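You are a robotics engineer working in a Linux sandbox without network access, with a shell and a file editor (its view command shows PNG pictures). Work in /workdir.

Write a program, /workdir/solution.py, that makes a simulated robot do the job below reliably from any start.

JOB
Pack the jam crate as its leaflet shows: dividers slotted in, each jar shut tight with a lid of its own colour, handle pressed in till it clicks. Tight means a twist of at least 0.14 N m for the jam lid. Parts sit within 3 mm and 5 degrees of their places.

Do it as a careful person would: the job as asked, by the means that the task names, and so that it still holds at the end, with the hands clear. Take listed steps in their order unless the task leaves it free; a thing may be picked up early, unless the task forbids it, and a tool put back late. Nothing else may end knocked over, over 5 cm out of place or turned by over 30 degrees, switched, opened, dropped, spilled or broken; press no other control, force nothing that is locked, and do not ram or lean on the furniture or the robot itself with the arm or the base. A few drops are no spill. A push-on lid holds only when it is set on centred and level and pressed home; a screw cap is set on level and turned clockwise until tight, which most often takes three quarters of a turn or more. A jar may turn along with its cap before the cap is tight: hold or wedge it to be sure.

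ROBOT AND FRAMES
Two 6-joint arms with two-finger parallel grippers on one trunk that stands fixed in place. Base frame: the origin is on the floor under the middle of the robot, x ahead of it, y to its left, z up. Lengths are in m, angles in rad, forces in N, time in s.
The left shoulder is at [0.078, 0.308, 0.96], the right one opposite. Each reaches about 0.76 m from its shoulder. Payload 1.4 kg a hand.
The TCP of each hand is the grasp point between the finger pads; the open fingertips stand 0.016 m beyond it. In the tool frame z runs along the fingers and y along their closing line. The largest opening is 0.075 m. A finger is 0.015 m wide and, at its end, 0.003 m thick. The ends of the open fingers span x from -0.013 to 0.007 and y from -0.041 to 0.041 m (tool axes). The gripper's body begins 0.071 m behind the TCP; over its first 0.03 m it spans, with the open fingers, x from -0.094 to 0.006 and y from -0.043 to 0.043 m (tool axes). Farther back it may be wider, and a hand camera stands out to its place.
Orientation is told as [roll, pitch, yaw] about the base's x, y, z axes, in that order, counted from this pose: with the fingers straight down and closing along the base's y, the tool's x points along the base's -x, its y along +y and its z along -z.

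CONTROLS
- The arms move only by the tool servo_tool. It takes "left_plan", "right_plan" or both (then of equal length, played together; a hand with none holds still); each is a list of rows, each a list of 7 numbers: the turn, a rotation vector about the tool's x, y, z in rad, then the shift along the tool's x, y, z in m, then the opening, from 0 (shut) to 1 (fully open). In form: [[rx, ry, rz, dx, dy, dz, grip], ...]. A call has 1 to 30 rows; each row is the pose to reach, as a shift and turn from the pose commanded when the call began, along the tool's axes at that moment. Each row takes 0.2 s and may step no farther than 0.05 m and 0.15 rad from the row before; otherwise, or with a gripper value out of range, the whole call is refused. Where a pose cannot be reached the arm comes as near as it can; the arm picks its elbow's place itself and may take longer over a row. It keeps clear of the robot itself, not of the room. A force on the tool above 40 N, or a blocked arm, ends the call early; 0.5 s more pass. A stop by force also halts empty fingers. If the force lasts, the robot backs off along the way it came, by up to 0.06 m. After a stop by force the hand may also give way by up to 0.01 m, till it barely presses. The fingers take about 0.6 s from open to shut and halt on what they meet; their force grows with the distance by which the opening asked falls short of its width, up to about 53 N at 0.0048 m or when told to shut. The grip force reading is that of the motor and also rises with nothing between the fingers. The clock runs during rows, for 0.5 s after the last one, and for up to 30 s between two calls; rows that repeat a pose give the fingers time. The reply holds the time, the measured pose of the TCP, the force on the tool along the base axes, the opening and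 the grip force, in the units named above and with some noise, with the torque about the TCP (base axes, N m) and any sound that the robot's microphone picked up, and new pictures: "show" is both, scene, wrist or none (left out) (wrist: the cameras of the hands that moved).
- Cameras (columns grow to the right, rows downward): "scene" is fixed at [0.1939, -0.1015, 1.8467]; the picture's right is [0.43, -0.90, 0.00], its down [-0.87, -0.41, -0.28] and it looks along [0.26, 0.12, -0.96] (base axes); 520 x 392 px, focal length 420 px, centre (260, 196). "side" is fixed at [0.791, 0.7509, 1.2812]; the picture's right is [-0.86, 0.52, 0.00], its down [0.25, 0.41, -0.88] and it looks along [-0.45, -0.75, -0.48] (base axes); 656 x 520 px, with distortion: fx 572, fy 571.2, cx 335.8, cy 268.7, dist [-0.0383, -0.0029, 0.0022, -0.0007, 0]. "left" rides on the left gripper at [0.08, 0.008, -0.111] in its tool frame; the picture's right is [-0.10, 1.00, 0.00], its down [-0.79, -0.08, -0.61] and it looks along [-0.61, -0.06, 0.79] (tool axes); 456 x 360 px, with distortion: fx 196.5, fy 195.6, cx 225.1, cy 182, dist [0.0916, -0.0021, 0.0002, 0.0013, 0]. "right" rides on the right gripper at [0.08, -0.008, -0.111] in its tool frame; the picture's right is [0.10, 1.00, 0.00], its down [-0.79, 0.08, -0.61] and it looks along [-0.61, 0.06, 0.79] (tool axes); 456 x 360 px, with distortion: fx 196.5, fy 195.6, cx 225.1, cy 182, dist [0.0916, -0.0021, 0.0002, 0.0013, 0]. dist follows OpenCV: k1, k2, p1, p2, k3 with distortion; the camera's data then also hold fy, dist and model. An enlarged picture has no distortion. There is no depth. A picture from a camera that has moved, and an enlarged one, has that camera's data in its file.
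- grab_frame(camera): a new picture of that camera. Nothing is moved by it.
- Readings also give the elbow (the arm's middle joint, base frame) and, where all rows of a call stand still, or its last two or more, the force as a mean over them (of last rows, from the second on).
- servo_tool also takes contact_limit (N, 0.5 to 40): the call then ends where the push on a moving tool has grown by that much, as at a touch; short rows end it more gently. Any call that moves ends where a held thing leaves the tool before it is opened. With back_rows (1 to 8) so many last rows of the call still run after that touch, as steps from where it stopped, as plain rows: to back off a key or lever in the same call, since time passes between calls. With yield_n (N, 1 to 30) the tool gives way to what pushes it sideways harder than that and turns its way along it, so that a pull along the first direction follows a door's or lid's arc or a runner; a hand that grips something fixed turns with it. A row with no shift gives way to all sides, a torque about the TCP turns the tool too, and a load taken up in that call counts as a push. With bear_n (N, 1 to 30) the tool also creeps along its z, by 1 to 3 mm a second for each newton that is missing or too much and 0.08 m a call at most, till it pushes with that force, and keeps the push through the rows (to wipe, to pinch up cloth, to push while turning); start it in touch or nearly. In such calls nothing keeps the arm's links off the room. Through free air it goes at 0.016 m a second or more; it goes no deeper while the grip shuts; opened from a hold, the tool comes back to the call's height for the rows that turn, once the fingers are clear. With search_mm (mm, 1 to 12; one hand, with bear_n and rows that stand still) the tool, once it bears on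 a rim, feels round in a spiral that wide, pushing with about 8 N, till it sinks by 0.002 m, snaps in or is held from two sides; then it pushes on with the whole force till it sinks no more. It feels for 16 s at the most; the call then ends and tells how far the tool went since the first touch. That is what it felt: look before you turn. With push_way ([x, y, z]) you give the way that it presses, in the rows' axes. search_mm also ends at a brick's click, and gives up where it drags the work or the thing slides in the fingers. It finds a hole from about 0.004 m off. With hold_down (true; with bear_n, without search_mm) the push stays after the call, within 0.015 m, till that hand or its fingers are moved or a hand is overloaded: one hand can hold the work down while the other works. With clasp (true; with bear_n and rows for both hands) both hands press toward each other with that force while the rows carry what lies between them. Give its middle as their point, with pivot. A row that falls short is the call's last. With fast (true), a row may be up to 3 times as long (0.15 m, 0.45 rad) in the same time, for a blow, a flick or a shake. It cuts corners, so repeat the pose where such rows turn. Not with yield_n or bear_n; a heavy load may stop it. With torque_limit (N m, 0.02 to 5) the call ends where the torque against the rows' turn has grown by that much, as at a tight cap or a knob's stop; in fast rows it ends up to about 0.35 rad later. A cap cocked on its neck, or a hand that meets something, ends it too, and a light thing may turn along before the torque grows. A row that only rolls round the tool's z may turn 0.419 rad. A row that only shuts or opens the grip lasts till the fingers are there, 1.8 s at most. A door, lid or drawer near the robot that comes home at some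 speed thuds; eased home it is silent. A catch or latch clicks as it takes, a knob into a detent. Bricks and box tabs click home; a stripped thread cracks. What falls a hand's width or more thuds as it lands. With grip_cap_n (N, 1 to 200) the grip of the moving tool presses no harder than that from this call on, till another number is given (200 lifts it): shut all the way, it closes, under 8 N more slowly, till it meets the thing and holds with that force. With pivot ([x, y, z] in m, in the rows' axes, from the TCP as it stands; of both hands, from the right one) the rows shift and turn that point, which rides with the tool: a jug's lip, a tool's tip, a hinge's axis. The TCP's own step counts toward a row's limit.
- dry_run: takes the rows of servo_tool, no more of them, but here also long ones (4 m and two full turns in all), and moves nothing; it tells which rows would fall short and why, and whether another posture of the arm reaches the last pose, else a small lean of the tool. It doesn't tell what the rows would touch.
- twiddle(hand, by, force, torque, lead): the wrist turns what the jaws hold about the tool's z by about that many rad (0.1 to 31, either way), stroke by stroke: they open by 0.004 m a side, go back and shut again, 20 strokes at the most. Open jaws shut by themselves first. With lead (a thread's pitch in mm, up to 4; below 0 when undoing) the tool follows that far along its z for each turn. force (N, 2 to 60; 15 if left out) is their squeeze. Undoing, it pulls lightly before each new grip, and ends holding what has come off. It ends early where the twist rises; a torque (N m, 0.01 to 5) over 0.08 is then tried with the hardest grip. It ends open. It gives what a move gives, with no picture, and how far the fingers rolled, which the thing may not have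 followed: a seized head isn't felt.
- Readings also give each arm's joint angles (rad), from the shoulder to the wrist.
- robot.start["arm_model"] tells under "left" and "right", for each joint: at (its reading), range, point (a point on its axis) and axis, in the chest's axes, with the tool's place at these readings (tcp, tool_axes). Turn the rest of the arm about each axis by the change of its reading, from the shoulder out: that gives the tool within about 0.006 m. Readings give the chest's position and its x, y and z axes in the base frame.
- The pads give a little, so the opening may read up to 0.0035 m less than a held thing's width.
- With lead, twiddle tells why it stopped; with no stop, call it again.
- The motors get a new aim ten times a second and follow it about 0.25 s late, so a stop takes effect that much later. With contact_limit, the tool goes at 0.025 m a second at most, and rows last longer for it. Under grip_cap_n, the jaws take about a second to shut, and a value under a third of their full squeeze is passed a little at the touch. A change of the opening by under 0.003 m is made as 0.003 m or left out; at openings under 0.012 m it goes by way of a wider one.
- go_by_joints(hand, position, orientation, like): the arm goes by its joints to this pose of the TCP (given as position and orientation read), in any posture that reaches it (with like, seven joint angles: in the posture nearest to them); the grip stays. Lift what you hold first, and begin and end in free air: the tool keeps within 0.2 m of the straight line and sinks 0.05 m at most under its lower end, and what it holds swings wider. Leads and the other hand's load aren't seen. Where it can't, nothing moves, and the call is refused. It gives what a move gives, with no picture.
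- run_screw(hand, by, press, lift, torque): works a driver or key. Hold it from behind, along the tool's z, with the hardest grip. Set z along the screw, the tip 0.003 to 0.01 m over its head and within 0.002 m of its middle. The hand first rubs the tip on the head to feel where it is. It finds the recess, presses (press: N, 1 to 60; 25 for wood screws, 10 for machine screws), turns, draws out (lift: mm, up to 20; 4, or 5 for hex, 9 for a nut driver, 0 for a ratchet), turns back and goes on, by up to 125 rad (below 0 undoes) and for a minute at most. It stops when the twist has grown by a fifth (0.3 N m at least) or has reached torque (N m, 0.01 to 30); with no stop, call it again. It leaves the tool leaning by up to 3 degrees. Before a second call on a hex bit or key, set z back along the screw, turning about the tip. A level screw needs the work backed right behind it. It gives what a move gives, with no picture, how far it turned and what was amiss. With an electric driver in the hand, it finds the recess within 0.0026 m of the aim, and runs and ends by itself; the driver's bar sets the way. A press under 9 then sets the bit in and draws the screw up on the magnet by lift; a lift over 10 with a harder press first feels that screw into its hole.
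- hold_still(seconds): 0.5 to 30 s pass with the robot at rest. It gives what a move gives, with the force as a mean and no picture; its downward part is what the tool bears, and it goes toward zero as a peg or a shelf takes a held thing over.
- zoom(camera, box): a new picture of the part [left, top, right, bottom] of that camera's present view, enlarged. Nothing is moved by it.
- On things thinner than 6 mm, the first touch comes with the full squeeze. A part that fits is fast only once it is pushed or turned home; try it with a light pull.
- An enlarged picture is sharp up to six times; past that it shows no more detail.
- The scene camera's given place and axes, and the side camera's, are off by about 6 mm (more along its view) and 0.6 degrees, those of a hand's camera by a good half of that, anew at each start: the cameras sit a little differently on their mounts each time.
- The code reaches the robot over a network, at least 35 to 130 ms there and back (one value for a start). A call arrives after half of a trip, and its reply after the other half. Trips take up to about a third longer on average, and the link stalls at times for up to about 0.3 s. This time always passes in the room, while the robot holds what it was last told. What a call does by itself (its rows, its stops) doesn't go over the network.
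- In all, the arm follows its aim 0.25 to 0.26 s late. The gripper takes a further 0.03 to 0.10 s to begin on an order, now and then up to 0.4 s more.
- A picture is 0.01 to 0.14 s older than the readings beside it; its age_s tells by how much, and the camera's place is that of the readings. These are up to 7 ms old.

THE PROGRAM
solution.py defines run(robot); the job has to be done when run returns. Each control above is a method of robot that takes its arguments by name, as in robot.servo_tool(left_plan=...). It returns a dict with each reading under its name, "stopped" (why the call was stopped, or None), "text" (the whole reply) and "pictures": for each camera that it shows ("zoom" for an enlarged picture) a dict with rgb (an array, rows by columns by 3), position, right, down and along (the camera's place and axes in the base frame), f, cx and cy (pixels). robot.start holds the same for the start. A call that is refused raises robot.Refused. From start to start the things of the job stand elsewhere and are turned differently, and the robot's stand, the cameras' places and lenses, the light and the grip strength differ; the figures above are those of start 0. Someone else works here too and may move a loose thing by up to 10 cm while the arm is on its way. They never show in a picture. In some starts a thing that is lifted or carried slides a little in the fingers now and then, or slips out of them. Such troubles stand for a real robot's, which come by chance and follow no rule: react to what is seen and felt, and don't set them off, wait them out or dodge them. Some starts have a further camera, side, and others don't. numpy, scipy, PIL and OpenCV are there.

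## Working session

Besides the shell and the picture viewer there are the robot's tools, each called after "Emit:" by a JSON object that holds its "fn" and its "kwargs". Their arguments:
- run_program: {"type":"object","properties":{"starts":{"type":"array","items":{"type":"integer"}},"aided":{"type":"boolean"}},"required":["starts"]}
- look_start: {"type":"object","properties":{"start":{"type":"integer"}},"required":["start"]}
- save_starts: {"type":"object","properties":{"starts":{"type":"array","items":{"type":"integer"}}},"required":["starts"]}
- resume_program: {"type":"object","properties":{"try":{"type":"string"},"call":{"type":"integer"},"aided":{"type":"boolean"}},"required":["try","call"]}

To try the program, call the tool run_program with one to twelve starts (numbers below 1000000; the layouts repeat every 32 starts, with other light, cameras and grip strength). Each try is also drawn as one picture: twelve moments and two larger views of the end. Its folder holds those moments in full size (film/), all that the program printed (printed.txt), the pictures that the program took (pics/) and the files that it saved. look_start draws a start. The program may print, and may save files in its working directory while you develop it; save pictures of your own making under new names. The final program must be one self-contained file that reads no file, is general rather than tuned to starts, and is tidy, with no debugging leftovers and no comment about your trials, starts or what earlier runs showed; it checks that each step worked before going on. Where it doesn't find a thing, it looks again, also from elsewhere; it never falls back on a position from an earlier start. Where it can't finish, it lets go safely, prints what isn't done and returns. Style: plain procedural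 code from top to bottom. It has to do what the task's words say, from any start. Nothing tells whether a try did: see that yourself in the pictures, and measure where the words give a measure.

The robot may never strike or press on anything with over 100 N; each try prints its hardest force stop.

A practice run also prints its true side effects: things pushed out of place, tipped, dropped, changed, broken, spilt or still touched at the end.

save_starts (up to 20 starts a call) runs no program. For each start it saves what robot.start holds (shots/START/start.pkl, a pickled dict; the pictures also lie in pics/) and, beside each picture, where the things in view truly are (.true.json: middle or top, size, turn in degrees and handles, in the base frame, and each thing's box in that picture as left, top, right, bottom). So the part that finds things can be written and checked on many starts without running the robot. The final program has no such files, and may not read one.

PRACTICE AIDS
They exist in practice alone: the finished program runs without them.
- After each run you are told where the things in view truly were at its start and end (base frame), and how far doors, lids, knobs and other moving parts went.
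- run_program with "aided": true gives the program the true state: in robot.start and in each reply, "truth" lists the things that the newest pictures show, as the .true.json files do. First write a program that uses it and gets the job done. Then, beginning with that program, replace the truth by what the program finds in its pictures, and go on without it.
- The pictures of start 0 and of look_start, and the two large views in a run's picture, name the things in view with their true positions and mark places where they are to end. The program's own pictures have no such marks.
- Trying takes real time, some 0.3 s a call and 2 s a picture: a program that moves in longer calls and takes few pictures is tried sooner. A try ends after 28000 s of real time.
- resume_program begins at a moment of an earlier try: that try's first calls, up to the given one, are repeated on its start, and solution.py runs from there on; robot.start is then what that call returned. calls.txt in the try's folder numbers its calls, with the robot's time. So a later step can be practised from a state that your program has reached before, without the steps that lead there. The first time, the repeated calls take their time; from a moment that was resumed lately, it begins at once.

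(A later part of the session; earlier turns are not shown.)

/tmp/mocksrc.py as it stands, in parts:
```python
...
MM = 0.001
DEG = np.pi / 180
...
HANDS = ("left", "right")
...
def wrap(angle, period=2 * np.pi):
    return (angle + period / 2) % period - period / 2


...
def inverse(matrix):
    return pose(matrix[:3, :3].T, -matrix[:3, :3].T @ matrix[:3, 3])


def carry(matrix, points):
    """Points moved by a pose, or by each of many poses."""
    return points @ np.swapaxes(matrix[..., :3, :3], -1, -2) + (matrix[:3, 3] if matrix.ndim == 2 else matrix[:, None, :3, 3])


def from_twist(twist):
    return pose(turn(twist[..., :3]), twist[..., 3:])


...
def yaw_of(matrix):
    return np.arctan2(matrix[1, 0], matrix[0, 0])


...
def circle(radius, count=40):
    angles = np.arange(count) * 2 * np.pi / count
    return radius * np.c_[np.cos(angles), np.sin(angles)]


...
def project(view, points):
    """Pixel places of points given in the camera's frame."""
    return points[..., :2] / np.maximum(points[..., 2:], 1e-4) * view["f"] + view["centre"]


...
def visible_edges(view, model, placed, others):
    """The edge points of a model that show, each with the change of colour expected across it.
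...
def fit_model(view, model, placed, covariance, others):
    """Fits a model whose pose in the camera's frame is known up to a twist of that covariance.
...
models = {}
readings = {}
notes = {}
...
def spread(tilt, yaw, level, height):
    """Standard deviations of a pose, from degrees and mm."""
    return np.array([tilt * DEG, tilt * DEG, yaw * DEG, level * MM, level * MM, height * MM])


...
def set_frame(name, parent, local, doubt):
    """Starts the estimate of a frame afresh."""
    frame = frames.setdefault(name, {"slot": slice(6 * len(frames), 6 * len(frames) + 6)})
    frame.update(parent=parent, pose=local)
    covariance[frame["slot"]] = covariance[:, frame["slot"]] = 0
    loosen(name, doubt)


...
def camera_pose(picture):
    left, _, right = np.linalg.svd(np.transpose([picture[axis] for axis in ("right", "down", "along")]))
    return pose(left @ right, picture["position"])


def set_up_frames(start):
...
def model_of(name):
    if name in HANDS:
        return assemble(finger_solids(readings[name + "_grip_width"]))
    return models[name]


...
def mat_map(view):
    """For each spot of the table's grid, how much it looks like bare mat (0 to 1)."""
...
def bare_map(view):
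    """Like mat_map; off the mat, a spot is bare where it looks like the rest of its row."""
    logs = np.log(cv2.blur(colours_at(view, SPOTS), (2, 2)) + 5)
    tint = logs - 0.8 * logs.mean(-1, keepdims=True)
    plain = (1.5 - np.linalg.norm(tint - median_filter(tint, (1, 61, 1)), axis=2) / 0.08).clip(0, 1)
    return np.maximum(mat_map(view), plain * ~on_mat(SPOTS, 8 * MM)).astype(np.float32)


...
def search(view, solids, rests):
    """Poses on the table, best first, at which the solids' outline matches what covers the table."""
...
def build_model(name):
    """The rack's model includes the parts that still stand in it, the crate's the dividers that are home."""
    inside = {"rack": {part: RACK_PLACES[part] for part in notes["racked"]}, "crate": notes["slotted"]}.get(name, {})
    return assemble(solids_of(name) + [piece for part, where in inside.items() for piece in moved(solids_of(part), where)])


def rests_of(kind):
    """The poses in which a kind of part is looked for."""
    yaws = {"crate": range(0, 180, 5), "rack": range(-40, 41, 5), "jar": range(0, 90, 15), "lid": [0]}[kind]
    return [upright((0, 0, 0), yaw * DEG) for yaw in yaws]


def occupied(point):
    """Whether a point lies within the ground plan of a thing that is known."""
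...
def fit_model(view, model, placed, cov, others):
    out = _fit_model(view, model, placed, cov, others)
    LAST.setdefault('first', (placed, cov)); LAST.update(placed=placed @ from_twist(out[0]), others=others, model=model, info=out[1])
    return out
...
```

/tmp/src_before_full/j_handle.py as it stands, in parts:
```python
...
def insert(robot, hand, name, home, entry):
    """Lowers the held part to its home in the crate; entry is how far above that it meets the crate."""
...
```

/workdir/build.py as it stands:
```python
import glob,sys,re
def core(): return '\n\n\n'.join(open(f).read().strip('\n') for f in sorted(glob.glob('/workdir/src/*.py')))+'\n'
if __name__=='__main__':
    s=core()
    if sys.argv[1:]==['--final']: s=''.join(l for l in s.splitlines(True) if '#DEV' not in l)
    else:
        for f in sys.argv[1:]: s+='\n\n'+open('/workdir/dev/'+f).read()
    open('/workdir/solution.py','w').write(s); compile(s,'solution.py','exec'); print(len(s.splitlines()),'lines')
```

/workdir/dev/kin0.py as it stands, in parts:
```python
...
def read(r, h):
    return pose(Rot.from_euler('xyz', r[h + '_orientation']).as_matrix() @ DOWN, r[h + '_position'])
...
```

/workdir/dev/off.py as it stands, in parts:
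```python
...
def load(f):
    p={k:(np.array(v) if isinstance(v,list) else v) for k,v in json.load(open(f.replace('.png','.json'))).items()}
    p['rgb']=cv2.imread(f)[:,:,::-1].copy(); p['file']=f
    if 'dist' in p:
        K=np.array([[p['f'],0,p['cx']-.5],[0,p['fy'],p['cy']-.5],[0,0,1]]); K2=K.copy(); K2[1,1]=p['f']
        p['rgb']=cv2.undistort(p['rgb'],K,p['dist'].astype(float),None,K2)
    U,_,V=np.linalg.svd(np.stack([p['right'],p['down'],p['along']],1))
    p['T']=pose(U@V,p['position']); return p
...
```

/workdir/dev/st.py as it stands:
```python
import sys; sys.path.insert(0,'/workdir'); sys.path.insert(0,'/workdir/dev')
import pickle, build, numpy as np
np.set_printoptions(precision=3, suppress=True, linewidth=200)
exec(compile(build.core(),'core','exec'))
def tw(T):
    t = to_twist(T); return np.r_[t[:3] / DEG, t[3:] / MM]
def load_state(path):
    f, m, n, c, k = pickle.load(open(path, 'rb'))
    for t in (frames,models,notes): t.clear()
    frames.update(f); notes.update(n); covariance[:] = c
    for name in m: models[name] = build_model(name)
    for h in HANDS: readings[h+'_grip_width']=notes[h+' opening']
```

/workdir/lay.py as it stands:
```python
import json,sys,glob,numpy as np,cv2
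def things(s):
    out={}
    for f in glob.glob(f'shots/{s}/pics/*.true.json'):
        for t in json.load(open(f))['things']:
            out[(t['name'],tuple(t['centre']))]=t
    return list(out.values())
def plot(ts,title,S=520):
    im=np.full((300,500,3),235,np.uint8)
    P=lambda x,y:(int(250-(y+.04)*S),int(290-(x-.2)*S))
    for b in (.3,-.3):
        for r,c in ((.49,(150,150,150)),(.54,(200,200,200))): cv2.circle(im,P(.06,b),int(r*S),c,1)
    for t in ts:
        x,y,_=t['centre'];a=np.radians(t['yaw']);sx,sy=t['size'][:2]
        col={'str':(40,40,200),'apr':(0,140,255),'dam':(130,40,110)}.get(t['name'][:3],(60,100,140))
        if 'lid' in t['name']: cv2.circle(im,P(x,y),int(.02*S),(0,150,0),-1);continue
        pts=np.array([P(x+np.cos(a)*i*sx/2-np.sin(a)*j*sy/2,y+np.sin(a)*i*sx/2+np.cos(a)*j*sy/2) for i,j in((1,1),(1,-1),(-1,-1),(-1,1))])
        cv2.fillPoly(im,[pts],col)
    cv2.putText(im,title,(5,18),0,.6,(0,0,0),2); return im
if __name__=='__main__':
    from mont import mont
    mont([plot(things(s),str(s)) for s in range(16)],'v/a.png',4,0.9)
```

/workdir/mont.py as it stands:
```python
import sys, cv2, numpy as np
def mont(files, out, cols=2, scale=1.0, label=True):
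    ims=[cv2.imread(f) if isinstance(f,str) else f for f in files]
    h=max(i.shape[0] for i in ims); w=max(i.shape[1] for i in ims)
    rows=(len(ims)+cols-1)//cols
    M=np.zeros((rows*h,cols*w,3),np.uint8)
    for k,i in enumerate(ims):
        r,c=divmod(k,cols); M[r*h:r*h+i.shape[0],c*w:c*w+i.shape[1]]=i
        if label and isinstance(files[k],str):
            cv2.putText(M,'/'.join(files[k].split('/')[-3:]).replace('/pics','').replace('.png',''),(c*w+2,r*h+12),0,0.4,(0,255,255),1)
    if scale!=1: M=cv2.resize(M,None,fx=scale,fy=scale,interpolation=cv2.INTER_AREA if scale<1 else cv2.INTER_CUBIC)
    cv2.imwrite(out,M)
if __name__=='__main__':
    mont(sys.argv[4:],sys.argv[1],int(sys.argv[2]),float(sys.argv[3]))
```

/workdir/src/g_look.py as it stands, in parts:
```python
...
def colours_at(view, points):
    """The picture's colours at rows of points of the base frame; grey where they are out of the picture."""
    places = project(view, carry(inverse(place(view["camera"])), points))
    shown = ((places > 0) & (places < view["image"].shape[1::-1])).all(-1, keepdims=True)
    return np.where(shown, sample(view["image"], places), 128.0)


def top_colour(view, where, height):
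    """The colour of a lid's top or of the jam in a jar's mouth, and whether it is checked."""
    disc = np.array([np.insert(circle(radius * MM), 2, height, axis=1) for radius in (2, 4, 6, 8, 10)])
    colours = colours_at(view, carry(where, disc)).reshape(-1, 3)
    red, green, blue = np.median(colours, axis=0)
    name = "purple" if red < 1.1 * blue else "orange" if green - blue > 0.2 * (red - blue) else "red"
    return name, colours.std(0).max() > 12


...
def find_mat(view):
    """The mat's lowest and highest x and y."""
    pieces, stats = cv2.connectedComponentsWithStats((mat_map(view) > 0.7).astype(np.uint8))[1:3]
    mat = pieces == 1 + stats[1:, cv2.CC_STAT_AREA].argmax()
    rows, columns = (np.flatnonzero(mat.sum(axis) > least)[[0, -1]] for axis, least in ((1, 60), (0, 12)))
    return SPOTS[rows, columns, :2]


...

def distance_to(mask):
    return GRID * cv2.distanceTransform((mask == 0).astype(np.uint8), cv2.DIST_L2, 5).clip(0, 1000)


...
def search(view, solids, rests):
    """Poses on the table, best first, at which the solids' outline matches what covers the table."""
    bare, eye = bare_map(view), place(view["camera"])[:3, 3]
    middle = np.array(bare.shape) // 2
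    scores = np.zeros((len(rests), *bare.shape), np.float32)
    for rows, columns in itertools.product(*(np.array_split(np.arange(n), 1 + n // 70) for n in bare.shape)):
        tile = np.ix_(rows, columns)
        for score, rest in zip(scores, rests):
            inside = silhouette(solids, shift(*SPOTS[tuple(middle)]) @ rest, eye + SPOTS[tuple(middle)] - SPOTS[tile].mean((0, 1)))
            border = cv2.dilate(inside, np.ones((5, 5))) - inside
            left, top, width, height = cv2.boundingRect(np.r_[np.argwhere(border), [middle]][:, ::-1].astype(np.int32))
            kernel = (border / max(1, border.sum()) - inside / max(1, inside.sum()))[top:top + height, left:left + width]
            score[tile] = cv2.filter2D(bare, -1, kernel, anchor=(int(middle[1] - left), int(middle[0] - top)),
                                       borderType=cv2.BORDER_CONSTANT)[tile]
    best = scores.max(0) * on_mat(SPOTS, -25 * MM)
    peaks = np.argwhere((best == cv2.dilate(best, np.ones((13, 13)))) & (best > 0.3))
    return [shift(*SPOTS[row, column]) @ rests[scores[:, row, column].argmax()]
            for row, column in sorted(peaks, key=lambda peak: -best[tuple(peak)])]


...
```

```bash
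cd /workdir; ls runs/018_start4/pics | head -5; cat dev/mock.py | head -80; python3 mont.py v/a.png 1 1.6 runs/018_start4/pics/$(ls runs/018_start4/pics | grep zoom.png | head -1)
```

```text
000_left.json
000_left.png
000_right.json
000_right.png
000_scene.json
"""Offline kinematic stand-in: python3 dev/mock.py devfile starts..."""
import sys,os,time,pickle,traceback; sys.path.insert(0,'/workdir'); os.chdir('/workdir')
import build, numpy as np, cv2
from lay import things
def make(start,files):
    S={}
    src=build.core()+''.join('\n\n'+open('/workdir/dev/'+f).read() for f in files)
    open('/tmp/mocksrc.py','w').write(src)
    st=pickle.load(open(f'/workdir/shots/{start}/start.pkl','rb')); ts=things(start)
    os.makedirs(f'/tmp/mock{start}',exist_ok=True); os.chdir(f'/tmp/mock{start}')
    exec(compile(src,'/tmp/mocksrc.py','exec'),S); os.chdir('/workdir')
    g=type('G',(),{'__getattr__':lambda s,k:S[k]})()
    class R:
        Refused=RuntimeError
        def __init__(s):
            s.start=st; s.T={h:g.read_tool(st,h) for h in g.HANDS}; s.w={h:.075 for h in g.HANDS}; s.t=0; s.turned={}
        def reply(s,stopped=None):
            s.n=getattr(s,'n',0)+1
            r={'t':s.t,'stopped':stopped,'text':'heard: snap' if s.n%7==0 and g.riding_on('right')==['handle'] else '','pictures':{}}
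            for h in g.HANDS:
                r.update({h+'_position':s.T[h][:3,3].tolist(),h+'_orientation':g.Rotation.from_matrix(s.T[h][:3,:3]@g.FINGERS_DOWN).as_euler('xyz').tolist(),h+'_grip_width':s.w[h],h+'_grasp_force':0,h+'_wrist_force':[0,0,0],h+'_wrist_torque':[0,0,.5*(s.n%37==0)]})
            return r
        def servo_tool(s,left_plan=None,right_plan=None,**k):
            for h,rows in (('left',left_plan),('right',right_plan)):
                if rows is None: continue
                rows=np.array(rows); assert 1<=len(rows)<=30 and (0<=rows[:,6]).all() and (rows[:,6]<=1).all()
                P=np.r_[[np.eye(4)],g.from_twist(rows[:,:6])]; d=g.to_twist(np.linalg.inv(P[:-1])@P[1:])
                assert np.linalg.norm(d[:,:3],axis=1).max()<=.15 and np.linalg.norm(d[:,3:],axis=1).max()<=.05,'row too long'
                old=s.T[h]; s.T[h]=s.T[h]@P[-1]; s.t+=.5+.2*len(rows); w=rows[-1,6]*.075
                q=g.arm_joints(g.inverse(g.ARM_FOOT[h])@old@P); m=np.minimum(q-g.JOINT_LOW,g.JOINT_HIGH-q).min(0)
                if m.min()<0: print('   LIMIT',h,m.round(2))
                held=g.riding_on(h)
                for n in held:
                    W=s.T[h]@g.place(n,h); rest=g.TABLE_Z; c=g.inverse(g.place('crate'))@W
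                    if n in g.RACK_PLACES: rest+=.006*(abs(c[0,3])>.09 or abs(c[1,3])>.06)
                    if n!='crate' and abs(c[0,3])<.09 and abs(c[1,3])<.06: rest+={'lid':g.FLOOR_Z+g.LID_SEAT[2,3],'handle':.012}.get(g.kind_of(n),g.FLOOR_Z)
                    s.T[h]=g.shift(z=max(0,rest-W[2,3]))@s.T[h]
                if w<.003:
                    near=min((n for n in g.models if n!='rack'),key=lambda n:np.linalg.norm(g.carry(g.place(n),g.models[n]['point'])-g.carry(s.T[h],g.PAD),axis=1).min()+.003*(n=='crate')-.008*n.startswith('lid'))
                    w=g.WIDTHS[g.kind_of(held[0] if held else near)]-.0005
                s.w[h]=w
            return s.reply()
    def find(robot,view):
        col={'str':'red','apr':'orange','dam':'purple'}; cnt={}; k=0; found={}
        for t in ts:
            T=g.upright((*t['centre'][:2],g.TABLE_Z),np.radians(t['yaw']))
            if 'crate' in t['name']: found['crate']=T
            elif 'long' in t['name']: found['rack']=T
            elif 'jar' in t['name']: c=col[t['name'][:3]]; cnt[c]=cnt.get(c,0)+1; found[f'jar {c} {cnt[c]}']=T
            elif 'lid' in t['name']: found[f"lid {list(g.JAMS)[k%3]} {1+k//3}"]=T; k+=1
        for n,T in found.items():
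            if n not in g.frames: g.models[n]=g.build_model(n); g.set_frame(n,None,T,g.spread(.1,1,1,.1))
        xs=[T[0,3] for T in found.values()]; mid=found['rack'][0,3]-.056; ry=found['rack'][1,3]
        g.notes['mat']=np.array([[mid-.188,ry-.10],[mid+.188,.43]])
        g.notes['room']=g.distance_to(g.on_mat(g.SPOTS,0)&(g.SPOTS[...,1]>ry+.585)); g.notes['labels'].update({n:2 for n in g.JARS})
    no=lambda *a,**k:True
    S.update(find_in_view=find,measure=no,recognise=no,view_of=no,take_view=no,undisturbed=no,find_mat=no,map_strangers=no,push_down=lambda r,h,f:g.stand(r,h),MOCK=True)
    return S,R()
if __name__=='__main__':
    for s in sys.argv[2:]:
        t=time.time(); S,r=make(int(s),['trace.py',*[f for f in sys.argv[1].split(',') if f!='-']]); os.chdir(f'/tmp/mock{s}')
        try: S['run'](r)
        except Exception: print(traceback.format_exc()[-900:])
        os.chdir('/workdir'); print('start',s,'sim %.0f s'%r.t,'real %.0f s'%(time.time()-t))
```

View /workdir/v/a.png

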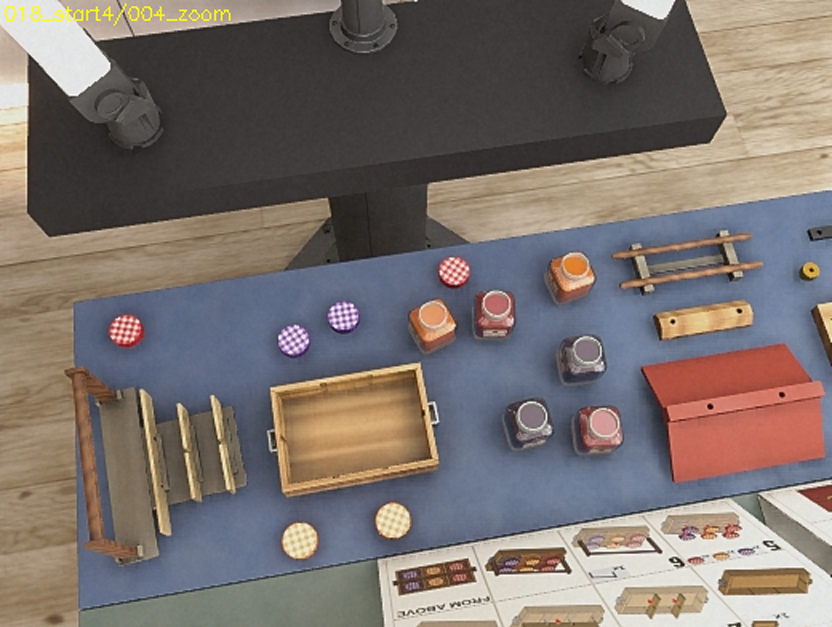

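```bash
cd /workdir; cat runs/018_start4/pics/004_zoom.json | head -c 700; echo; cat >> dev/st.py <<'E'
import json
def load_view(path,camera='scene'):
    j=json.load(open(path+'.json')); im=cv2.imread(path+'.png')[:,:,::-1]
    return {"camera":camera+" camera","image":cv2.GaussianBlur(np.asarray(im,np.float32),(0,0),0.7),"f":j['f'],"centre":np.array([j['cx'],j['cy']])-0.5}
def say(*a): pass
E
python3 - <<'E'
exec(open('dev/st.py').read())
load_state('runs/018_start4/state0082.pkl')
v=load_view('runs/018_start4/pics/004_zoom')
print(notes['mat'])
b=bare_map(v); cv2.imwrite('v/a.png',cv2.resize((np.r_[b,mat_map(v)]*255).astype(np.uint8),None,fx=2,fy=2,interpolation=0))
for w in search(v,build_model('lid orange 1')['solids'],rests_of('lid'))[:40]: print(w[:2,3],occupied(w[:3,3]),end='; ')
E
```

```text
{"position": [0.7035, -0.065, 1.7329], "right": [0.1593, 0.9872, 0.0], "down": [0.919, -0.1483, -0.3652], "along": [-0.3605, 0.0582, -0.9309], "f": 507.1, "cx": 260.0, "cy": 196.0, "age_s": 0.101}
[[ 0.234 -0.442]
 [ 0.618  0.437]]
[ 0.345 -0.151] True; [ 0.321 -0.085] True; [0.639 0.359] False; [0.399 0.326] False; [ 0.3   -0.352] True; [0.282 0.062] True; [ 0.591 -0.175] False; [0.459 0.293] False; [ 0.504 -0.241] True; [0.579 0.29 ] False; [0.333 0.317] False; [0.396 0.404] False; [0.441 0.191] True; [ 0.414 -0.172] True; [0.339 0.119] True; [ 0.357 -0.412] False; [ 0.621 -0.439] False; [ 0.591 -0.055] True; [0.504 0.131] True; [0.366 0.113] True; [0.459 0.404] False; [ 0.522 -0.169] True; [0.507 0.218] True; [0.582 0.404] False; [ 0.519 -0.01 ] True; [ 0.423 -0.25 ] True; [0.528 0.185] True; [0.414 0.215] True; [0.507 0.107] True; [0.33  0.203] True; [0.345 0.011] True; [0.414 0.194] True; [0.294 0.302] False; [ 0.219 -0.064] False; [ 0.411 -0.01 ] True; [0.318 0.233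] True; [0.336 0.098] True; [ 0.39  -0.349] True; [0.297 0.227] True; [0.333 0.389] False; 
```

View /workdir/v/a.png

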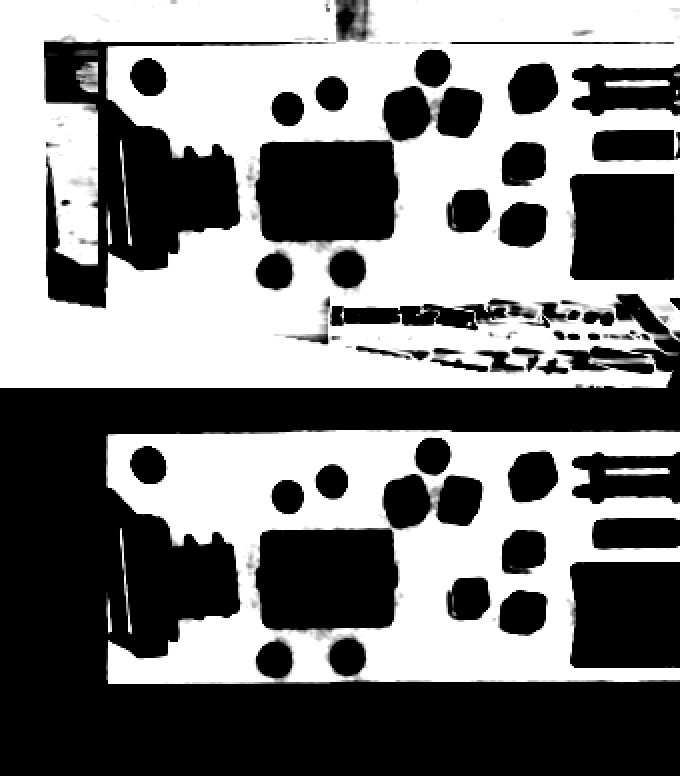

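```bash
cd /workdir; ls shots | tr '\n' ' '; ls -d runs/01[5-8]*| tr '\n' ' '; cat lay.py; ls runs/017_start*/pics | head -20 | tr '\n' ' '
```

```text
0 1 10 11 12 13 14 15 2 3 4 5 6 7 8 9 runs/015_start4 runs/016_start4 runs/017_start33 runs/017_start34 runs/017_start35 runs/017_start37 runs/017_start38 runs/017_start39 runs/017_start40 runs/017_start44 runs/018_start0 runs/018_start1 runs/018_start4 runs/018_start9 import json,sys,glob,numpy as np,cv2
def things(s):
    out={}
    for f in glob.glob(f'shots/{s}/pics/*.true.json'):
        for t in json.load(open(f))['things']:
            out[(t['name'],tuple(t['centre']))]=t
    return list(out.values())
def plot(ts,title,S=520):
    im=np.full((300,500,3),235,np.uint8)
    P=lambda x,y:(int(250-(y+.04)*S),int(290-(x-.2)*S))
    for b in (.3,-.3):
        for r,c in ((.49,(150,150,150)),(.54,(200,200,200))): cv2.circle(im,P(.06,b),int(r*S),c,1)
    for t in ts:
        x,y,_=t['centre'];a=np.radians(t['yaw']);sx,sy=t['size'][:2]
        col={'str':(40,40,200),'apr':(0,140,255),'dam':(130,40,110)}.get(t['name'][:3],(60,100,140))
        if 'lid' in t['name']: cv2.circle(im,P(x,y),int(.02*S),(0,150,0),-1);continue
        pts=np.array([P(x+np.cos(a)*i*sx/2-np.sin(a)*j*sy/2,y+np.sin(a)*i*sx/2+np.cos(a)*j*sy/2) for i,j in((1,1),(1,-1),(-1,-1),(-1,1))])
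        cv2.fillPoly(im,[pts],col)
    cv2.putText(im,title,(5,18),0,.6,(0,0,0),2); return im
if __name__=='__main__':
    from mont import mont
    mont([plot(things(s),str(s)) for s in range(16)],'v/a.png',4,0.9)
runs/017_start33/pics: 000_left.json 000_left.png 000_right.json 000_right.png 000_scene.json 000_scene.png 000_side.json 000_side.png 004_zoom.json 004_zoom.png 005_zoom.json 005_zoom.png 006_zoom.json 006_zoom.png 007_zoom.json 007_zoom.png 009_zoom.json 009_zoom.png 010_zoom.json 
```

```bash
cd /workdir; cat > dev/evsearch.py <<'E'
exec(open('dev/st.py').read())
from lay import things
import glob,sys
def cases():
    for s in range(16):
        st=pickle.load(open(f'shots/{s}/start.pkl','rb')); set_up_frames(st); p=st['pictures']['scene']
        yield s,s,{"camera":"scene camera","image":cv2.GaussianBlur(np.asarray(p['rgb'],np.float32),(0,0),0.7),"f":p['f'],"centre":np.array([p['cx'],p['cy']])-0.5}
    for d in sorted(glob.glob('runs/01[78]_start*')+glob.glob('runs/02[1-9]_start*')+glob.glob('runs/0[3-9]*_start*')):
        z=sorted(glob.glob(d+'/pics/*zoom.json'))
        if not z: continue
        s=int(d.split('start')[1]); j=json.load(open(z[0])); set_frame('scene camera',None,camera_pose(j),np.zeros(6))
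        yield d,s%32,load_view(z[0][:-5])
for d,s,v in cases():
    if s>15: continue
    notes['mat']=find_mat(v); ts=things(s); out=[]
    allc=np.array([t['centre'][:2] for t in ts if 'lid' in t['name'] or 'jar' in t['name']])
    big=[t for t in ts if 'crate' in t['name'] or 'divider' in t['name']]
    for kind,name,key in (('crate','crate','crate'),('rack','rack','long'),('jar','jar red 1','jar'),('lid','lid red 1','lid')):
        W=np.array([w[:2,3] for w in search(v,build_model(name)['solids'],rests_of(kind))]).reshape(-1,2)
        C=np.array([t['centre'][:2] for t in ts if key in t['name']])
        if not len(W): out.append(kind+' none'); continue
        D=np.linalg.norm(W[:,None]-C,axis=2); k=D.argmin(0); off=np.median(W[k]-C,axis=0)
        other=np.linalg.norm(W[:,None]-allc,axis=2).min(1)>0.04
        for t in big: other&=np.abs(W-t['centre'][:2]).max(1)>0.1
        out.append('%s rank %d err %.0f'%(kind,other[:k.max()].sum(),1000*np.linalg.norm(W[k]-C-off*(len(C)>1),axis=1).max()))
    print(str(d)[-11:],' | '.join(out))
E
python3 dev/evsearch.py > /tmp/before.txt; python3 - <<'E'
import re
s=open('src/g_look.py').read()
s=s.replace("border = cv2.dilate(inside, np.ones((5, 5))) - inside","border = cv2.dilate(inside, disc(4)) - cv2.dilate(inside, disc(1))")
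s=s.replace('''def distance_to(mask):''','''def disc(cells):
    return cv2.getStructuringElement(cv2.MORPH_ELLIPSE, (2 * cells + 1, 2 * cells + 1))


def distance_to(mask):''')
s=s.replace("    disc = np.array([np.insert(circle(radius * MM), 2, height, axis=1) for radius in (2, 4, 6, 8, 10)])\n    colours = colours_at(view, carry(where, disc))","    rings = np.array([np.insert(circle(radius * MM), 2, height, axis=1) for radius in (2, 4, 6, 8, 10)])\n    colours = colours_at(view, carry(where, rings))")
open('src/g_look.py','w').write(s)
E
python3 dev/evsearch.py > /tmp/after.txt; paste /tmp/before.txt /tmp/after.txt | sed 's/ rank//g;s/ err/,/g' 
```

```text
0 crate 0, 25 | rack 0, 26 | jar 0, 4 | lid 4, 11	0 crate 0, 25 | rack 0, 23 | jar 0, 3 | lid 0, 4
1 crate 0, 11 | rack 0, 6 | jar 0, 3 | lid 3, 4	1 crate 0, 11 | rack 1, 8 | jar 0, 3 | lid 1, 3
2 crate 0, 4 | rack 0, 6 | jar 0, 3 | lid 3, 5	2 crate 0, 2 | rack 0, 6 | jar 0, 4 | lid 0, 2
3 crate 0, 16 | rack 0, 21 | jar 0, 6 | lid 1, 7	3 crate 0, 19 | rack 0, 21 | jar 0, 7 | lid 1, 2
4 crate 2, 22 | rack 1, 10 | jar 0, 4 | lid 8, 16	4 crate 0, 14 | rack 0, 19 | jar 0, 4 | lid 3, 11
5 crate 0, 12 | rack 0, 11 | jar 0, 107 | lid 0, 6	5 crate 0, 15 | rack 0, 9 | jar 2, 39 | lid 0, 5
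6 crate 0, 11 | rack 0, 3 | jar 7, 80 | lid 5, 70	6 crate 0, 9 | rack 0, 6 | jar 7, 76 | lid 3, 65
7 crate 1, 11 | rack 0, 9 | jar 9, 44 | lid 9, 55	7 crate 0, 9 | rack 0, 11 | jar 11, 15 | lid 7, 52
8 crate 0, 12 | rack 0, 14 | jar 0, 8 | lid 3, 8	8 crate 0, 11 | rack 0, 14 | jar 0, 6 | lid 2, 4
9 crate 1, 9 | rack 0, 5 | jar 0, 5 | lid 3, 11	9 crate 0, 4 | rack 0, 5 | jar 0, 7 | lid 1, 2
10 crate 0, 17 | rack 0, 8 | jar 0, 6 | lid 1, 105	10 crate 0, 14 | rack 0, 8 | jar 1, 6 | lid 9, 66
11 crate 0, 16 | rack 0, 5 | jar 0, 2 | lid 1, 9	11 crate 0, 3 | rack 0, 5 | jar 0, 4 | lid 0, 4
12 crate 1, 4 | rack 0, 11 | jar 2, 5 | lid 5, 10	12 crate 0, 12 | rack 0, 11 | jar 0, 3 | lid 2, 4
13 crate 1, 19 | rack 0, 15 | jar 10, 41 | lid 4, 8	13 crate 0, 15 | rack 0, 13 | jar 11, 19 | lid 0, 5
14 crate 0, 6 | rack 0, 8 | jar 0, 3 | lid 2, 10	14 crate 0, 8 | rack 0, 10 | jar 0, 3 | lid 0, 4
15 crate 0, 4 | rack 0, 7 | jar 0, 4 | lid 0, 7	15 crate 0, 4 | rack 0, 9 | jar 0, 4 | lid 0, 5
017_start33 crate 0, 17 | rack 0, 16 | jar 0, 5 | lid 3, 9	017_start33 crate 0, 17 | rack 0, 16 | jar 0, 3 | lid 0, 4
017_start34 crate 0, 14 | rack 0, 14 | jar 0, 4 | lid 0, 8	017_start34 crate 0, 14 | rack 0, 15 | jar 0, 4 | lid 0, 4
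017_start35 crate 0, 8 | rack 0, 7 | jar 0, 3 | lid 2, 4	017_start35 crate 0, 8 | rack 0, 7 | jar 0, 5 | lid 0, 3
017_start37 crate 0, 5 | rack 0, 3 | jar 0, 5 | lid 2, 5	017_start37 crate 0, 4 | rack 0, 3 | jar 0, 5 | lid 0, 3
017_start38 crate 2, 24 | rack 0, 14 | jar 0, 7 | lid 3, 7	017_start38 crate 0, 18 | rack 0, 17 | jar 0, 7 | lid 0, 3
017_start39 crate 0, 10 | rack 0, 6 | jar 0, 6 | lid 5, 9	017_start39 crate 0, 5 | rack 0, 6 | jar 0, 6 | lid 0, 6
017_start40 crate 0, 12 | rack 0, 22 | jar 0, 7 | lid 3, 6	017_start40 crate 0, 19 | rack 0, 22 | jar 0, 6 | lid 0, 4
017_start44 crate 0, 19 | rack 0, 15 | jar 0, 5 | lid 7, 11	017_start44 crate 0, 18 | rack 0, 15 | jar 0, 2 | lid 1, 6
/018_start0 crate 0, 25 | rack 0, 26 | jar 0, 4 | lid 3, 7	/018_start0 crate 0, 25 | rack 0, 23 | jar 0, 3 | lid 0, 2
/018_start1 crate 0, 14 | rack 0, 12 | jar 0, 4 | lid 2, 4	/018_start1 crate 0, 11 | rack 0, 12 | jar 0, 3 | lid 0, 3
/018_start4 crate 1, 28 | rack 1, 10 | jar 0, 4 | lid 10, 14	/018_start4 crate 0, 14 | rack 0, 19 | jar 0, 4 | lid 2, 13
/018_start9 crate 1, 9 | rack 0, 5 | jar 0, 5 | lid 3, 11	/018_start9 crate 0, 4 | rack 0, 5 | jar 0, 7 | lid 1, 2
```

```bash
cd /workdir; awk '/PLAN lid.*-> jar/{printf "\n%s %s %s:", $5,$6,$10} / turn /{printf " %s", $NF; z=$0} /width/{printf " |"} /LEFT AT lid/{print "\n   " z; print "   " $0}' runs/018_start0/trace.txt | sed 's/0\.\([0-9][0-9]\)/\1/g' | cut -c1-260; grep -B1 SLIPPED runs/018_start0/trace.txt | cut -c1-140;  awk '/PLAN handle/{p=1} p' runs/018_start0/trace.txt | cut -c1-150; grep -B4 "SETBACK" runs/018_start0/trace.txt | cut -c1-140
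```

```text
 | | | | | | | | | | | | | | |
purple 1 1: | 07 09 07 05 07 07 06 13 07 08 | 08 05 05 12 07 01 08 04 12 04 | 12 09 01 08 02 06 12 08 10 08 | 06 09 08 01 20 23 27 55
   [642 614s] turn 285 [-1.  -0.7 52.8] [0.9, -0.3, 0.4] 55
   [647 617s] LEFT AT lid purple 1 [ -0.5   0.2 -55.8  -0.1   1.4  -0.5]

red 1 2: | 05 08 03 10 09 09 11 12 04 07 | 13 08 12 04 06 06 12 12 09 11 | 08 12 10 04 13 04 08 05 10 13 | 06 07 04 07 14 24 32 58
   [735 704s] turn 285 [-1.3  1.2 55.9] [-1.9, -2.1, 2.4] 58
   [740 707s] LEFT AT lid red 1 [  0.3  -0.9 -55.9  -0.6  -0.1   0.2]

red 2 1: | 11 07 06 08 08 11 11 06 11 10 | 06 07 06 12 12 10 12 07 08 -04 | -01 12 08 10 08 07 08 14 09 12 | 08 05 12 14 12 20 34 66
   [831 794s] turn 285 [ 0.1 -2.1 54.3] [-6.3, -3.1, 1.3] 66
   [836 797s] LEFT AT lid red 2 [  0.3   0.2 -56.2  -1.    0.7  -0.7]

orange 1 1: | 11 09 04 06 13 01 02 04 09 07 | 11 10 05 04 11 06 09 09 04 11 | 09 12 05 09 08 12 01 10 09 13 | 05 07 02 10 10 15 20 35 34 55
   [936 893s] turn 300 [-2.5  1.5 54. ] [5.9, 2.9, 0.9] 55
   [941 897s] LEFT AT lid orange 1 [ -0.    0.1 -70.2  -0.7  -0.4  -0.4]
 |
orange 2 2: | 12 11 06 10 06 10 11 07 10 06 | 06 04 11 08 07 07 06 15 10 -01 | 05 13 12 07 07 11 08 01 05 08 | 14 12 22 29 38
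   [1054 1019s] turn 262 [-2.1  0.3 54.2] [12.4, 3.1, 1.5] 38
   [1059 1022s] LEFT AT lid orange 2 [ -0.2   0.9 -34.2  -1.6   0.4   0. ]
 |
purple 2 2: | 10 08 08 10 08 12 07 12 10 11 | 10 06 08 10 04 06 06 10 05 12 | 09 12 14 04 09 09 12 10 10 07 | -02 08 07 15 23 28 24 46
   [1165 1136s] turn 285 [ 0.7  0.4 54.4] [-1.7, -0.3, -0.2] 46
   [1170 1139s] LEFT AT lid purple 2 [  0.2   0.8 -56.3  -1.1   0.6  -0.2]
 |
[447 420s] fit scene rack q 0.70 n 689 moved [-0.1  0.   0.1 -0.9 -5.2  1.6] other 0.22 
[447 420s] SLIPPED rack
--
[979 948s] fit right lid orange 2 q 0.66 n 73 moved [-1.9  1.6 -0.2 -0.7 -0.9  0.9] other 0.57 
[979 948s] SLIPPED lid orange 2
--
[1095 1066s] fit right lid purple 2 q 0.64 n 73 moved [-0.   2.3  0.  -1.  -0.1  0.9] other 0.55 
[1095 1066s] SLIPPED lid purple 2
[1170 1139s] PLAN handle -> crate right cost 2.6 pitch 25 [0. 0.]
[1172 1142s] bare {}
[1173 1142s] fit right rack q 0.76 n 316 moved [-0.2 -0.2  1.4 -0.  -1.1 -0.6] other 0.76 
[1174 1142s] fit right handle q 0.85 n 103 moved [ 0.2 -0.   0.4 -0.2 -0.4  0.2] other 0.86 
[1176 1144s] fit right handle q 0.90 n 122 moved [ 0.  -0.1  0.   0.  -0.7 -0.6]  
[1179 1146s] fit right handle q 0.85 n 136 moved [-0.   0.1  0.   0.1 -0.2 -0.5]  
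[1179 1146s] before close [-0.2  0.1 -0.1 -0.7  0.2 -0.6]
[1180 1147s] width 0.0127
[1181 1147s] fit right handle q 0.77 n 74 moved [ 0.1 -0.1  0.   0.2  0.2  0. ]  
[1183 1149s] fit right handle q 0.82 n 75 moved [ 0.1  0.  -0.  -0.2  0.2  0.2] other 0.82 
[1183 1149s] deliver handle crate 0.5
[1185 1154s] fit right handle q 0.71 n 73 moved [ 0.   0.1  0.1 -0.3  0.1 -0. ] other 0.69 
[1186 1154s] fit right crate q 0.77 n 142 moved [ 0.5  0.1 -1.4 -3.3  3.4 -0.2] other 0.80 
[1188 1156s] fit right crate q 0.72 n 133 moved [ 0.   0.  -0.4 -0.7  0.3  0.1]  
[1189 1156s] fit right handle q 0.67 n 69 moved [ 0.  -0.1  0.1 -0.1 -0.   0.1] other 0.68 
[1196 1162s] settled [ 0.1  0.  -0.2 -0.3  0.3 26. ]
[1197 1162s] lower [ 0.1  0.1  0.  -0.3  0.2 24.3] lag 1.4 [-0.1, -0.3, -0.2]
[1198 1163s] lower [ 0.   0.1  0.  -0.2 -0.1 21.1] lag 1.2 [0.6, -0.7, 0.4]
[1199 1164s] lower [ 0.1  0.2 -0.  -0.5  0.4 20. ] lag 3.1 [1.1, -0.5, 1.3]
[1200 1165s] lower [-0.1  0.  -0.3 -1.2  0.2 11.7] lag -2.3 [-11.0, -2.7, -1.5]
[1201 1166s] lower [-0.1  0.1 -0.   0.3  0.5 10.9] lag 2.2 [2.4, -1.0, 0.7]
[1202 1166s] lower [-0.1  0.1 -0.   0.4  0.4 10.8] lag 5.1 [4.0, -1.0, 2.4]
[1203 1167s] lower [ 0.1  0.  -0.1 -0.1  0.4  8.5] lag 5.8 [-2.5, -1.6, 0.0]
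[1204 1168s] lower [ 0.2  0.  -0.1  0.1  0.2  4.9] lag 5.2 [-0.7, -1.1, 2.0]
[1205 1169s] lower [0.1 0.  0.1 0.3 0.3 2.1] lag 5.4 [0.6, -0.8, 0.9]
[1206 1169s] lower [0.1 0.  0.1 0.3 0.2 1.2] lag 7.5 [1.3, -0.4, 3.0]
[1207 1170s] press 2 [ 0.1 -0.1  0.  -0.7  0.2  0.3] [1.1, -1.5, 5.8]
[1208 1171s] press 4 [ 0.  -0.1  0.1 -0.4  0.1  0.5] [3.9, 0.6, 7.9]
[1209 1172s] press 6 [ 0.1  0.   0.  -0.4  0.3 -0.4] [1.4, 0.2, 10.5]
[1210 1172s] press 8 [ 0.3  0.3  0.1 -1.   0.7 -1. ] [-11.6, -1.6, 8.2]
[1211 1173s] press 10 [ 0.2  0.3  0.1 -1.4  0.4 -0.6] [5.4, 0.3, 13.6]
[1212 1174s] press 12 [ 0.2  0.3  0.1 -1.5  0.5 -0.9] [4.2, -0.6, 16.2]
[1213 1175s] press 14 [ 0.2  0.3  0.1 -1.9  0.7 -1.5] [1.8, -1.0, 17.7]
[1214 1176s] press 16 [ 0.4  0.4 -0.1 -1.8  0.9 -2. ] [1.8, -1.1, 20.0]
[1215 1176s]    call servo_tool {} F [-5.2, -2.2, 20.1] M [0.02, -0.31, -0.01] w 0.0127 None ['heard: snap']
[1215 1176s] press 18 [ 0.6  0.6 -0.1 -3.3  1.4 -3.1] [-5.2, -2.2, 20.1]
[1219 1180s] fit right crate q 0.76 n 118 moved [-0.3  0.1 -0.4 -2.   1.1 -0.4] other 0.76 
[1220 1180s] fit right handle q 0.74 n 108 moved [ 0.   0.6 -0.1 -0.7  0.2  0.8]  
[1220 1180s] LEFT AT handle [ 0.   0.4  0.1 -0.  -0.2  0.3]
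[1221 1186s] checkpoint
[439 410s] down [-0.3 -0.  -0.2 -1.7 -1.8  0.5] [6.5, -5.7, 2.2]
[443 413s] fit left  crate q 0.79 n 124 moved [-0.1  0.2  0.3 -0.5  1.1  0.9] other 0.78 
[444 413s] fit left  jar orange 1 q 0.58 n 125 moved [ 0.3  0.4 -0.   6.8  6.6  0.7]  
[444 413s] LEFT AT jar orange 1 [-0.1  0.7 -0.3 -3.7 -2.2  0. ]
[444 413s] SETBACK 1 False
```

```bash
cd /workdir; R=runs/018_start0; awk '/PLAN jar orange 1/{p=1} p{print} /SETBACK/{exit}' $R/trace.txt | cut -c1-140 | tail -22; grep -B1 "LEFT AT jar" $R/trace.txt | grep -v "^--" | cut -c1-120; python3 mont.py v/a.png 3 0.65 $R/fit0443.jpg $R/fit0444.jpg $R/fit0647.jpg
```

```text
[416 390s] width 0.0335
[417 390s] fit left  jar orange 1 q 0.50 n 175 moved [ 0.4  0.4  0.  -0.2  0.7  0.5]  
[419 392s] fit left  jar orange 1 q 0.54 n 175 moved [ 0.   0.1 -0.2  0.1  0.4  0.2] other 0.54 
[419 392s] deliver jar orange 1 crate 0.0
[421 396s] fit left  jar orange 1 q 0.37 n 175 moved [-0.1  0.1 -0.1  0.2 -0.1  0.1] other 0.37 
[422 396s] fit left  crate q 0.75 n 140 moved [ 0.4 -0.3  0.2  1.9  0.5  0.9] other 0.75 
[424 398s] fit left  crate q 0.78 n 128 moved [ 0.2 -0.3  0.  -0.2  0.7 -0.2]  
[425 398s] fit left  jar orange 1 q 0.37 n 169 moved [ 0.  -0.1  0.1  0.2  0.1  0.1] other 0.37 
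[429 402s] settled [ 0.1  0.2 -0.  -0.3  0.5 37.3]
[430 402s] lower [ 0.1  0.2 -0.  -0.5  0.1 37. ] lag 2.7 [3.0, -3.0, -2.4]
[431 403s] lower [-0.2  0.2  0.1 -0.7 -0.6 36. ] lag 4.8 [2.3, -1.2, -2.3]
[432 404s] lower [-0.1  0.1  0.1  0.6 -0.1 31.7] lag 3.4 [1.9, -1.8, -1.7]
[433 405s] lower [-0.   0.1  0.  -0.6  0.2 33.8] lag 8.5 [-2.7, 3.4, -2.4]
[434 406s] lower [-0.1  0.1  0.1 -1.9 -0.7 34.1] lag 8.9 [-2.6, 2.1, -2.0]
[435 406s] lower [-0.1  0.1  0.1 -1.6 -1.4 33.6] lag 8.4 [-8.5, 8.8, -2.0]
[436 407s] lower [ 0.2 -0.6 -0.1  2.7 -0.6 30.1] lag 4.8 [-10.5, 9.6, -2.9]
[437 408s] lower [-0.2  0.1 -0.1 -0.7 -2.  29.3] lag 7.1 [-5.8, 6.1, -1.9]
[439 410s] down [-0.3 -0.  -0.2 -1.7 -1.8  0.5] [6.5, -5.7, 2.2]
[443 413s] fit left  crate q 0.79 n 124 moved [-0.1  0.2  0.3 -0.5  1.1  0.9] other 0.78 
[444 413s] fit left  jar orange 1 q 0.58 n 125 moved [ 0.3  0.4 -0.   6.8  6.6  0.7]  
[444 413s] LEFT AT jar orange 1 [-0.1  0.7 -0.3 -3.7 -2.2  0. ]
[444 413s] SETBACK 1 False
[303 280s] fit right jar purple 2 q 0.68 n 142 moved [-0.1  0.2 -0.2  0.1 -2.7  0.1]  
[303 280s] LEFT AT jar purple 2 [ 0.1  0.2  0.1  0.   0.2 -0. ]
[341 314s] fit right jar red 1 q 0.71 n 144 moved [ 0.1 -0.2  0.6  0.3  7.2 -0.2]  
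[341 314s] LEFT AT jar red 1 [-0.2 -0.2  0.   0.9 -0.5 -0.2]
[371 341s] fit right jar orange 2 q 0.62 n 127 moved [ 0.1 -0.3  0.  -0.6 -2.6 -0.1]  
[371 341s] LEFT AT jar orange 2 [ 0.3 -0.3  0.1  1.   0.8 -0.2]
[404 377s] fit left  jar red 2 q 0.44 n 154 moved [ 0.2 -0.1 -0.7 -1.7 -1.9 -0.1]  
[404 377s] LEFT AT jar red 2 [ 0.3 -0.2 -0.4  2.   0.8 -0.2]
[444 413s] fit left  jar orange 1 q 0.58 n 125 moved [ 0.3  0.4 -0.   6.8  6.6  0.7]  
[444 413s] LEFT AT jar orange 1 [-0.1  0.7 -0.3 -3.7 -2.2  0. ]
[492 458s] fit right jar orange 1 q 0.64 n 153 moved [ 0.3 -0.1 -0.8 -0.4  1.1  1. ]  
[492 458s] LEFT AT jar orange 1 [ 0.2 -0.1 -0.9 -0.7  1.   0.6]
[550 526s] fit right jar purple 1 q 0.51 n 164 moved [ 0.5 -0.1  0.2 -0.1 -0.6 -0.5]  
[550 526s] LEFT AT jar purple 1 [ 0.4 -0.1  0.1  0.5  1.7 -0.3]
```

View /workdir/v/a.png

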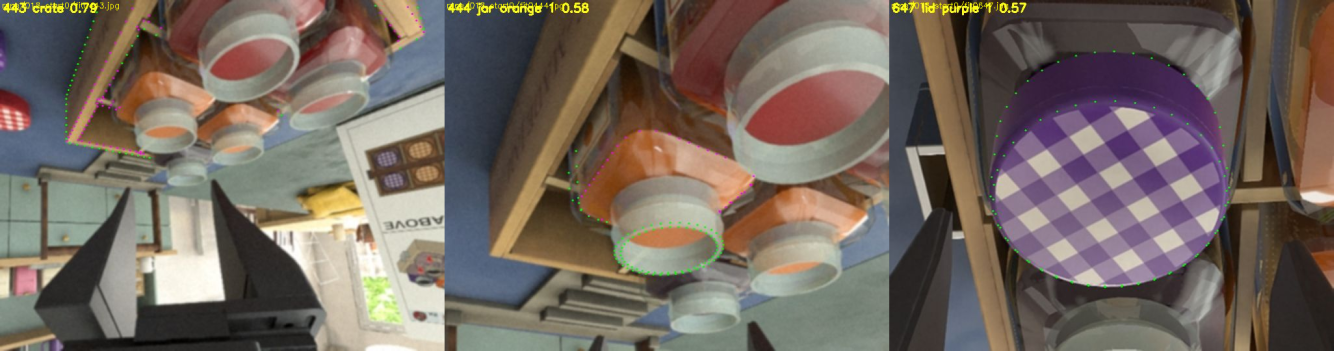

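```bash
cd /workdir; cat > /tmp/f.py <<'E'
exec(open('dev/st.py').read())
import glob
R='runs/018_start0'
load_state(R+'/state1221.pkl')
F=pickle.load(open(R+'/fits.pkl','rb'))
pics={round(json.load(open(p))['f'],1):p for p in []}
zs=sorted(glob.glob(R+'/pics/*zoom.json'),key=lambda p:int(p.split('/')[-1].split('_')[0]))
print(zs[:3],[f['n'] for f in F[:3]])
ims=[]
for n in (647,740,836,941,1059,1170):
    f=[f for f in F if f['n']==n][-1]; lid=f['name']; jar=f['parent']
    for m in (n-1,n):
        g=[f for f in F if f['n']==m][-1]
        v=load_view(R+'/pics/%03d_zoom'%m,'right'); assert abs(v['f']-g['f'])<1e-6,(v['f'],g['f'])
        O=dict(g['others']); O[g['name']]=g['placed']
        for h in HANDS: readings[h+'_grip_width']=g['width'][h]
        P=O[jar]; others=[(model_of(k),T) for k,T in O.items() if k!=jar and k!='handle']
        t,info,q=fit_model(v,models[jar],P,np.diag(spread(.5,4,1.5,.7)**2),others)
        rel=inverse(O['crate'])@P@from_twist(t)
        print(m,jar,'q %.2f'%q,'yaw %.1f'%(wrap(yaw_of(rel),np.pi/2)/DEG),'sd %.2f'%(np.sqrt(np.linalg.inv(info+np.diag(spread(.5,4,1.5,.7)**-2.))[2,2])/DEG),rel[:2,3]*1000)
        if m==n:
            i,c,w=visible_edges(v,models[jar],P@from_twist(t),others); im=v['image'][:,:,::-1].astype(np.uint8).copy()
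            for u in project(v,carry(P@from_twist(t),models[jar]['point'][i])): cv2.circle(im,(int(u[0]),int(u[1])),1,(0,255,0),-1)
            ims.append(im)
cv2.imwrite('v/a.png',np.vstack([np.hstack(ims[:3]),np.hstack(ims[3:])]))
E
python3 /tmp/f.py
```

```text
['runs/018_start0/pics/004_zoom.json', 'runs/018_start0/pics/005_zoom.json', 'runs/018_start0/pics/006_zoom.json'] [4, 5, 6]Traceback (most recent call last):
  File "/tmp/f.py", line 14, in <module>
    v=load_view(R+'/pics/%03d_zoom'%m,'right'); assert abs(v['f']-g['f'])<1e-6,(v['f'],g['f'])
  File "<string>", line 15, in load_view
FileNotFoundError: [Errno 2] No such file or directory: 'runs/018_start0/pics/646_zoom.json'
```

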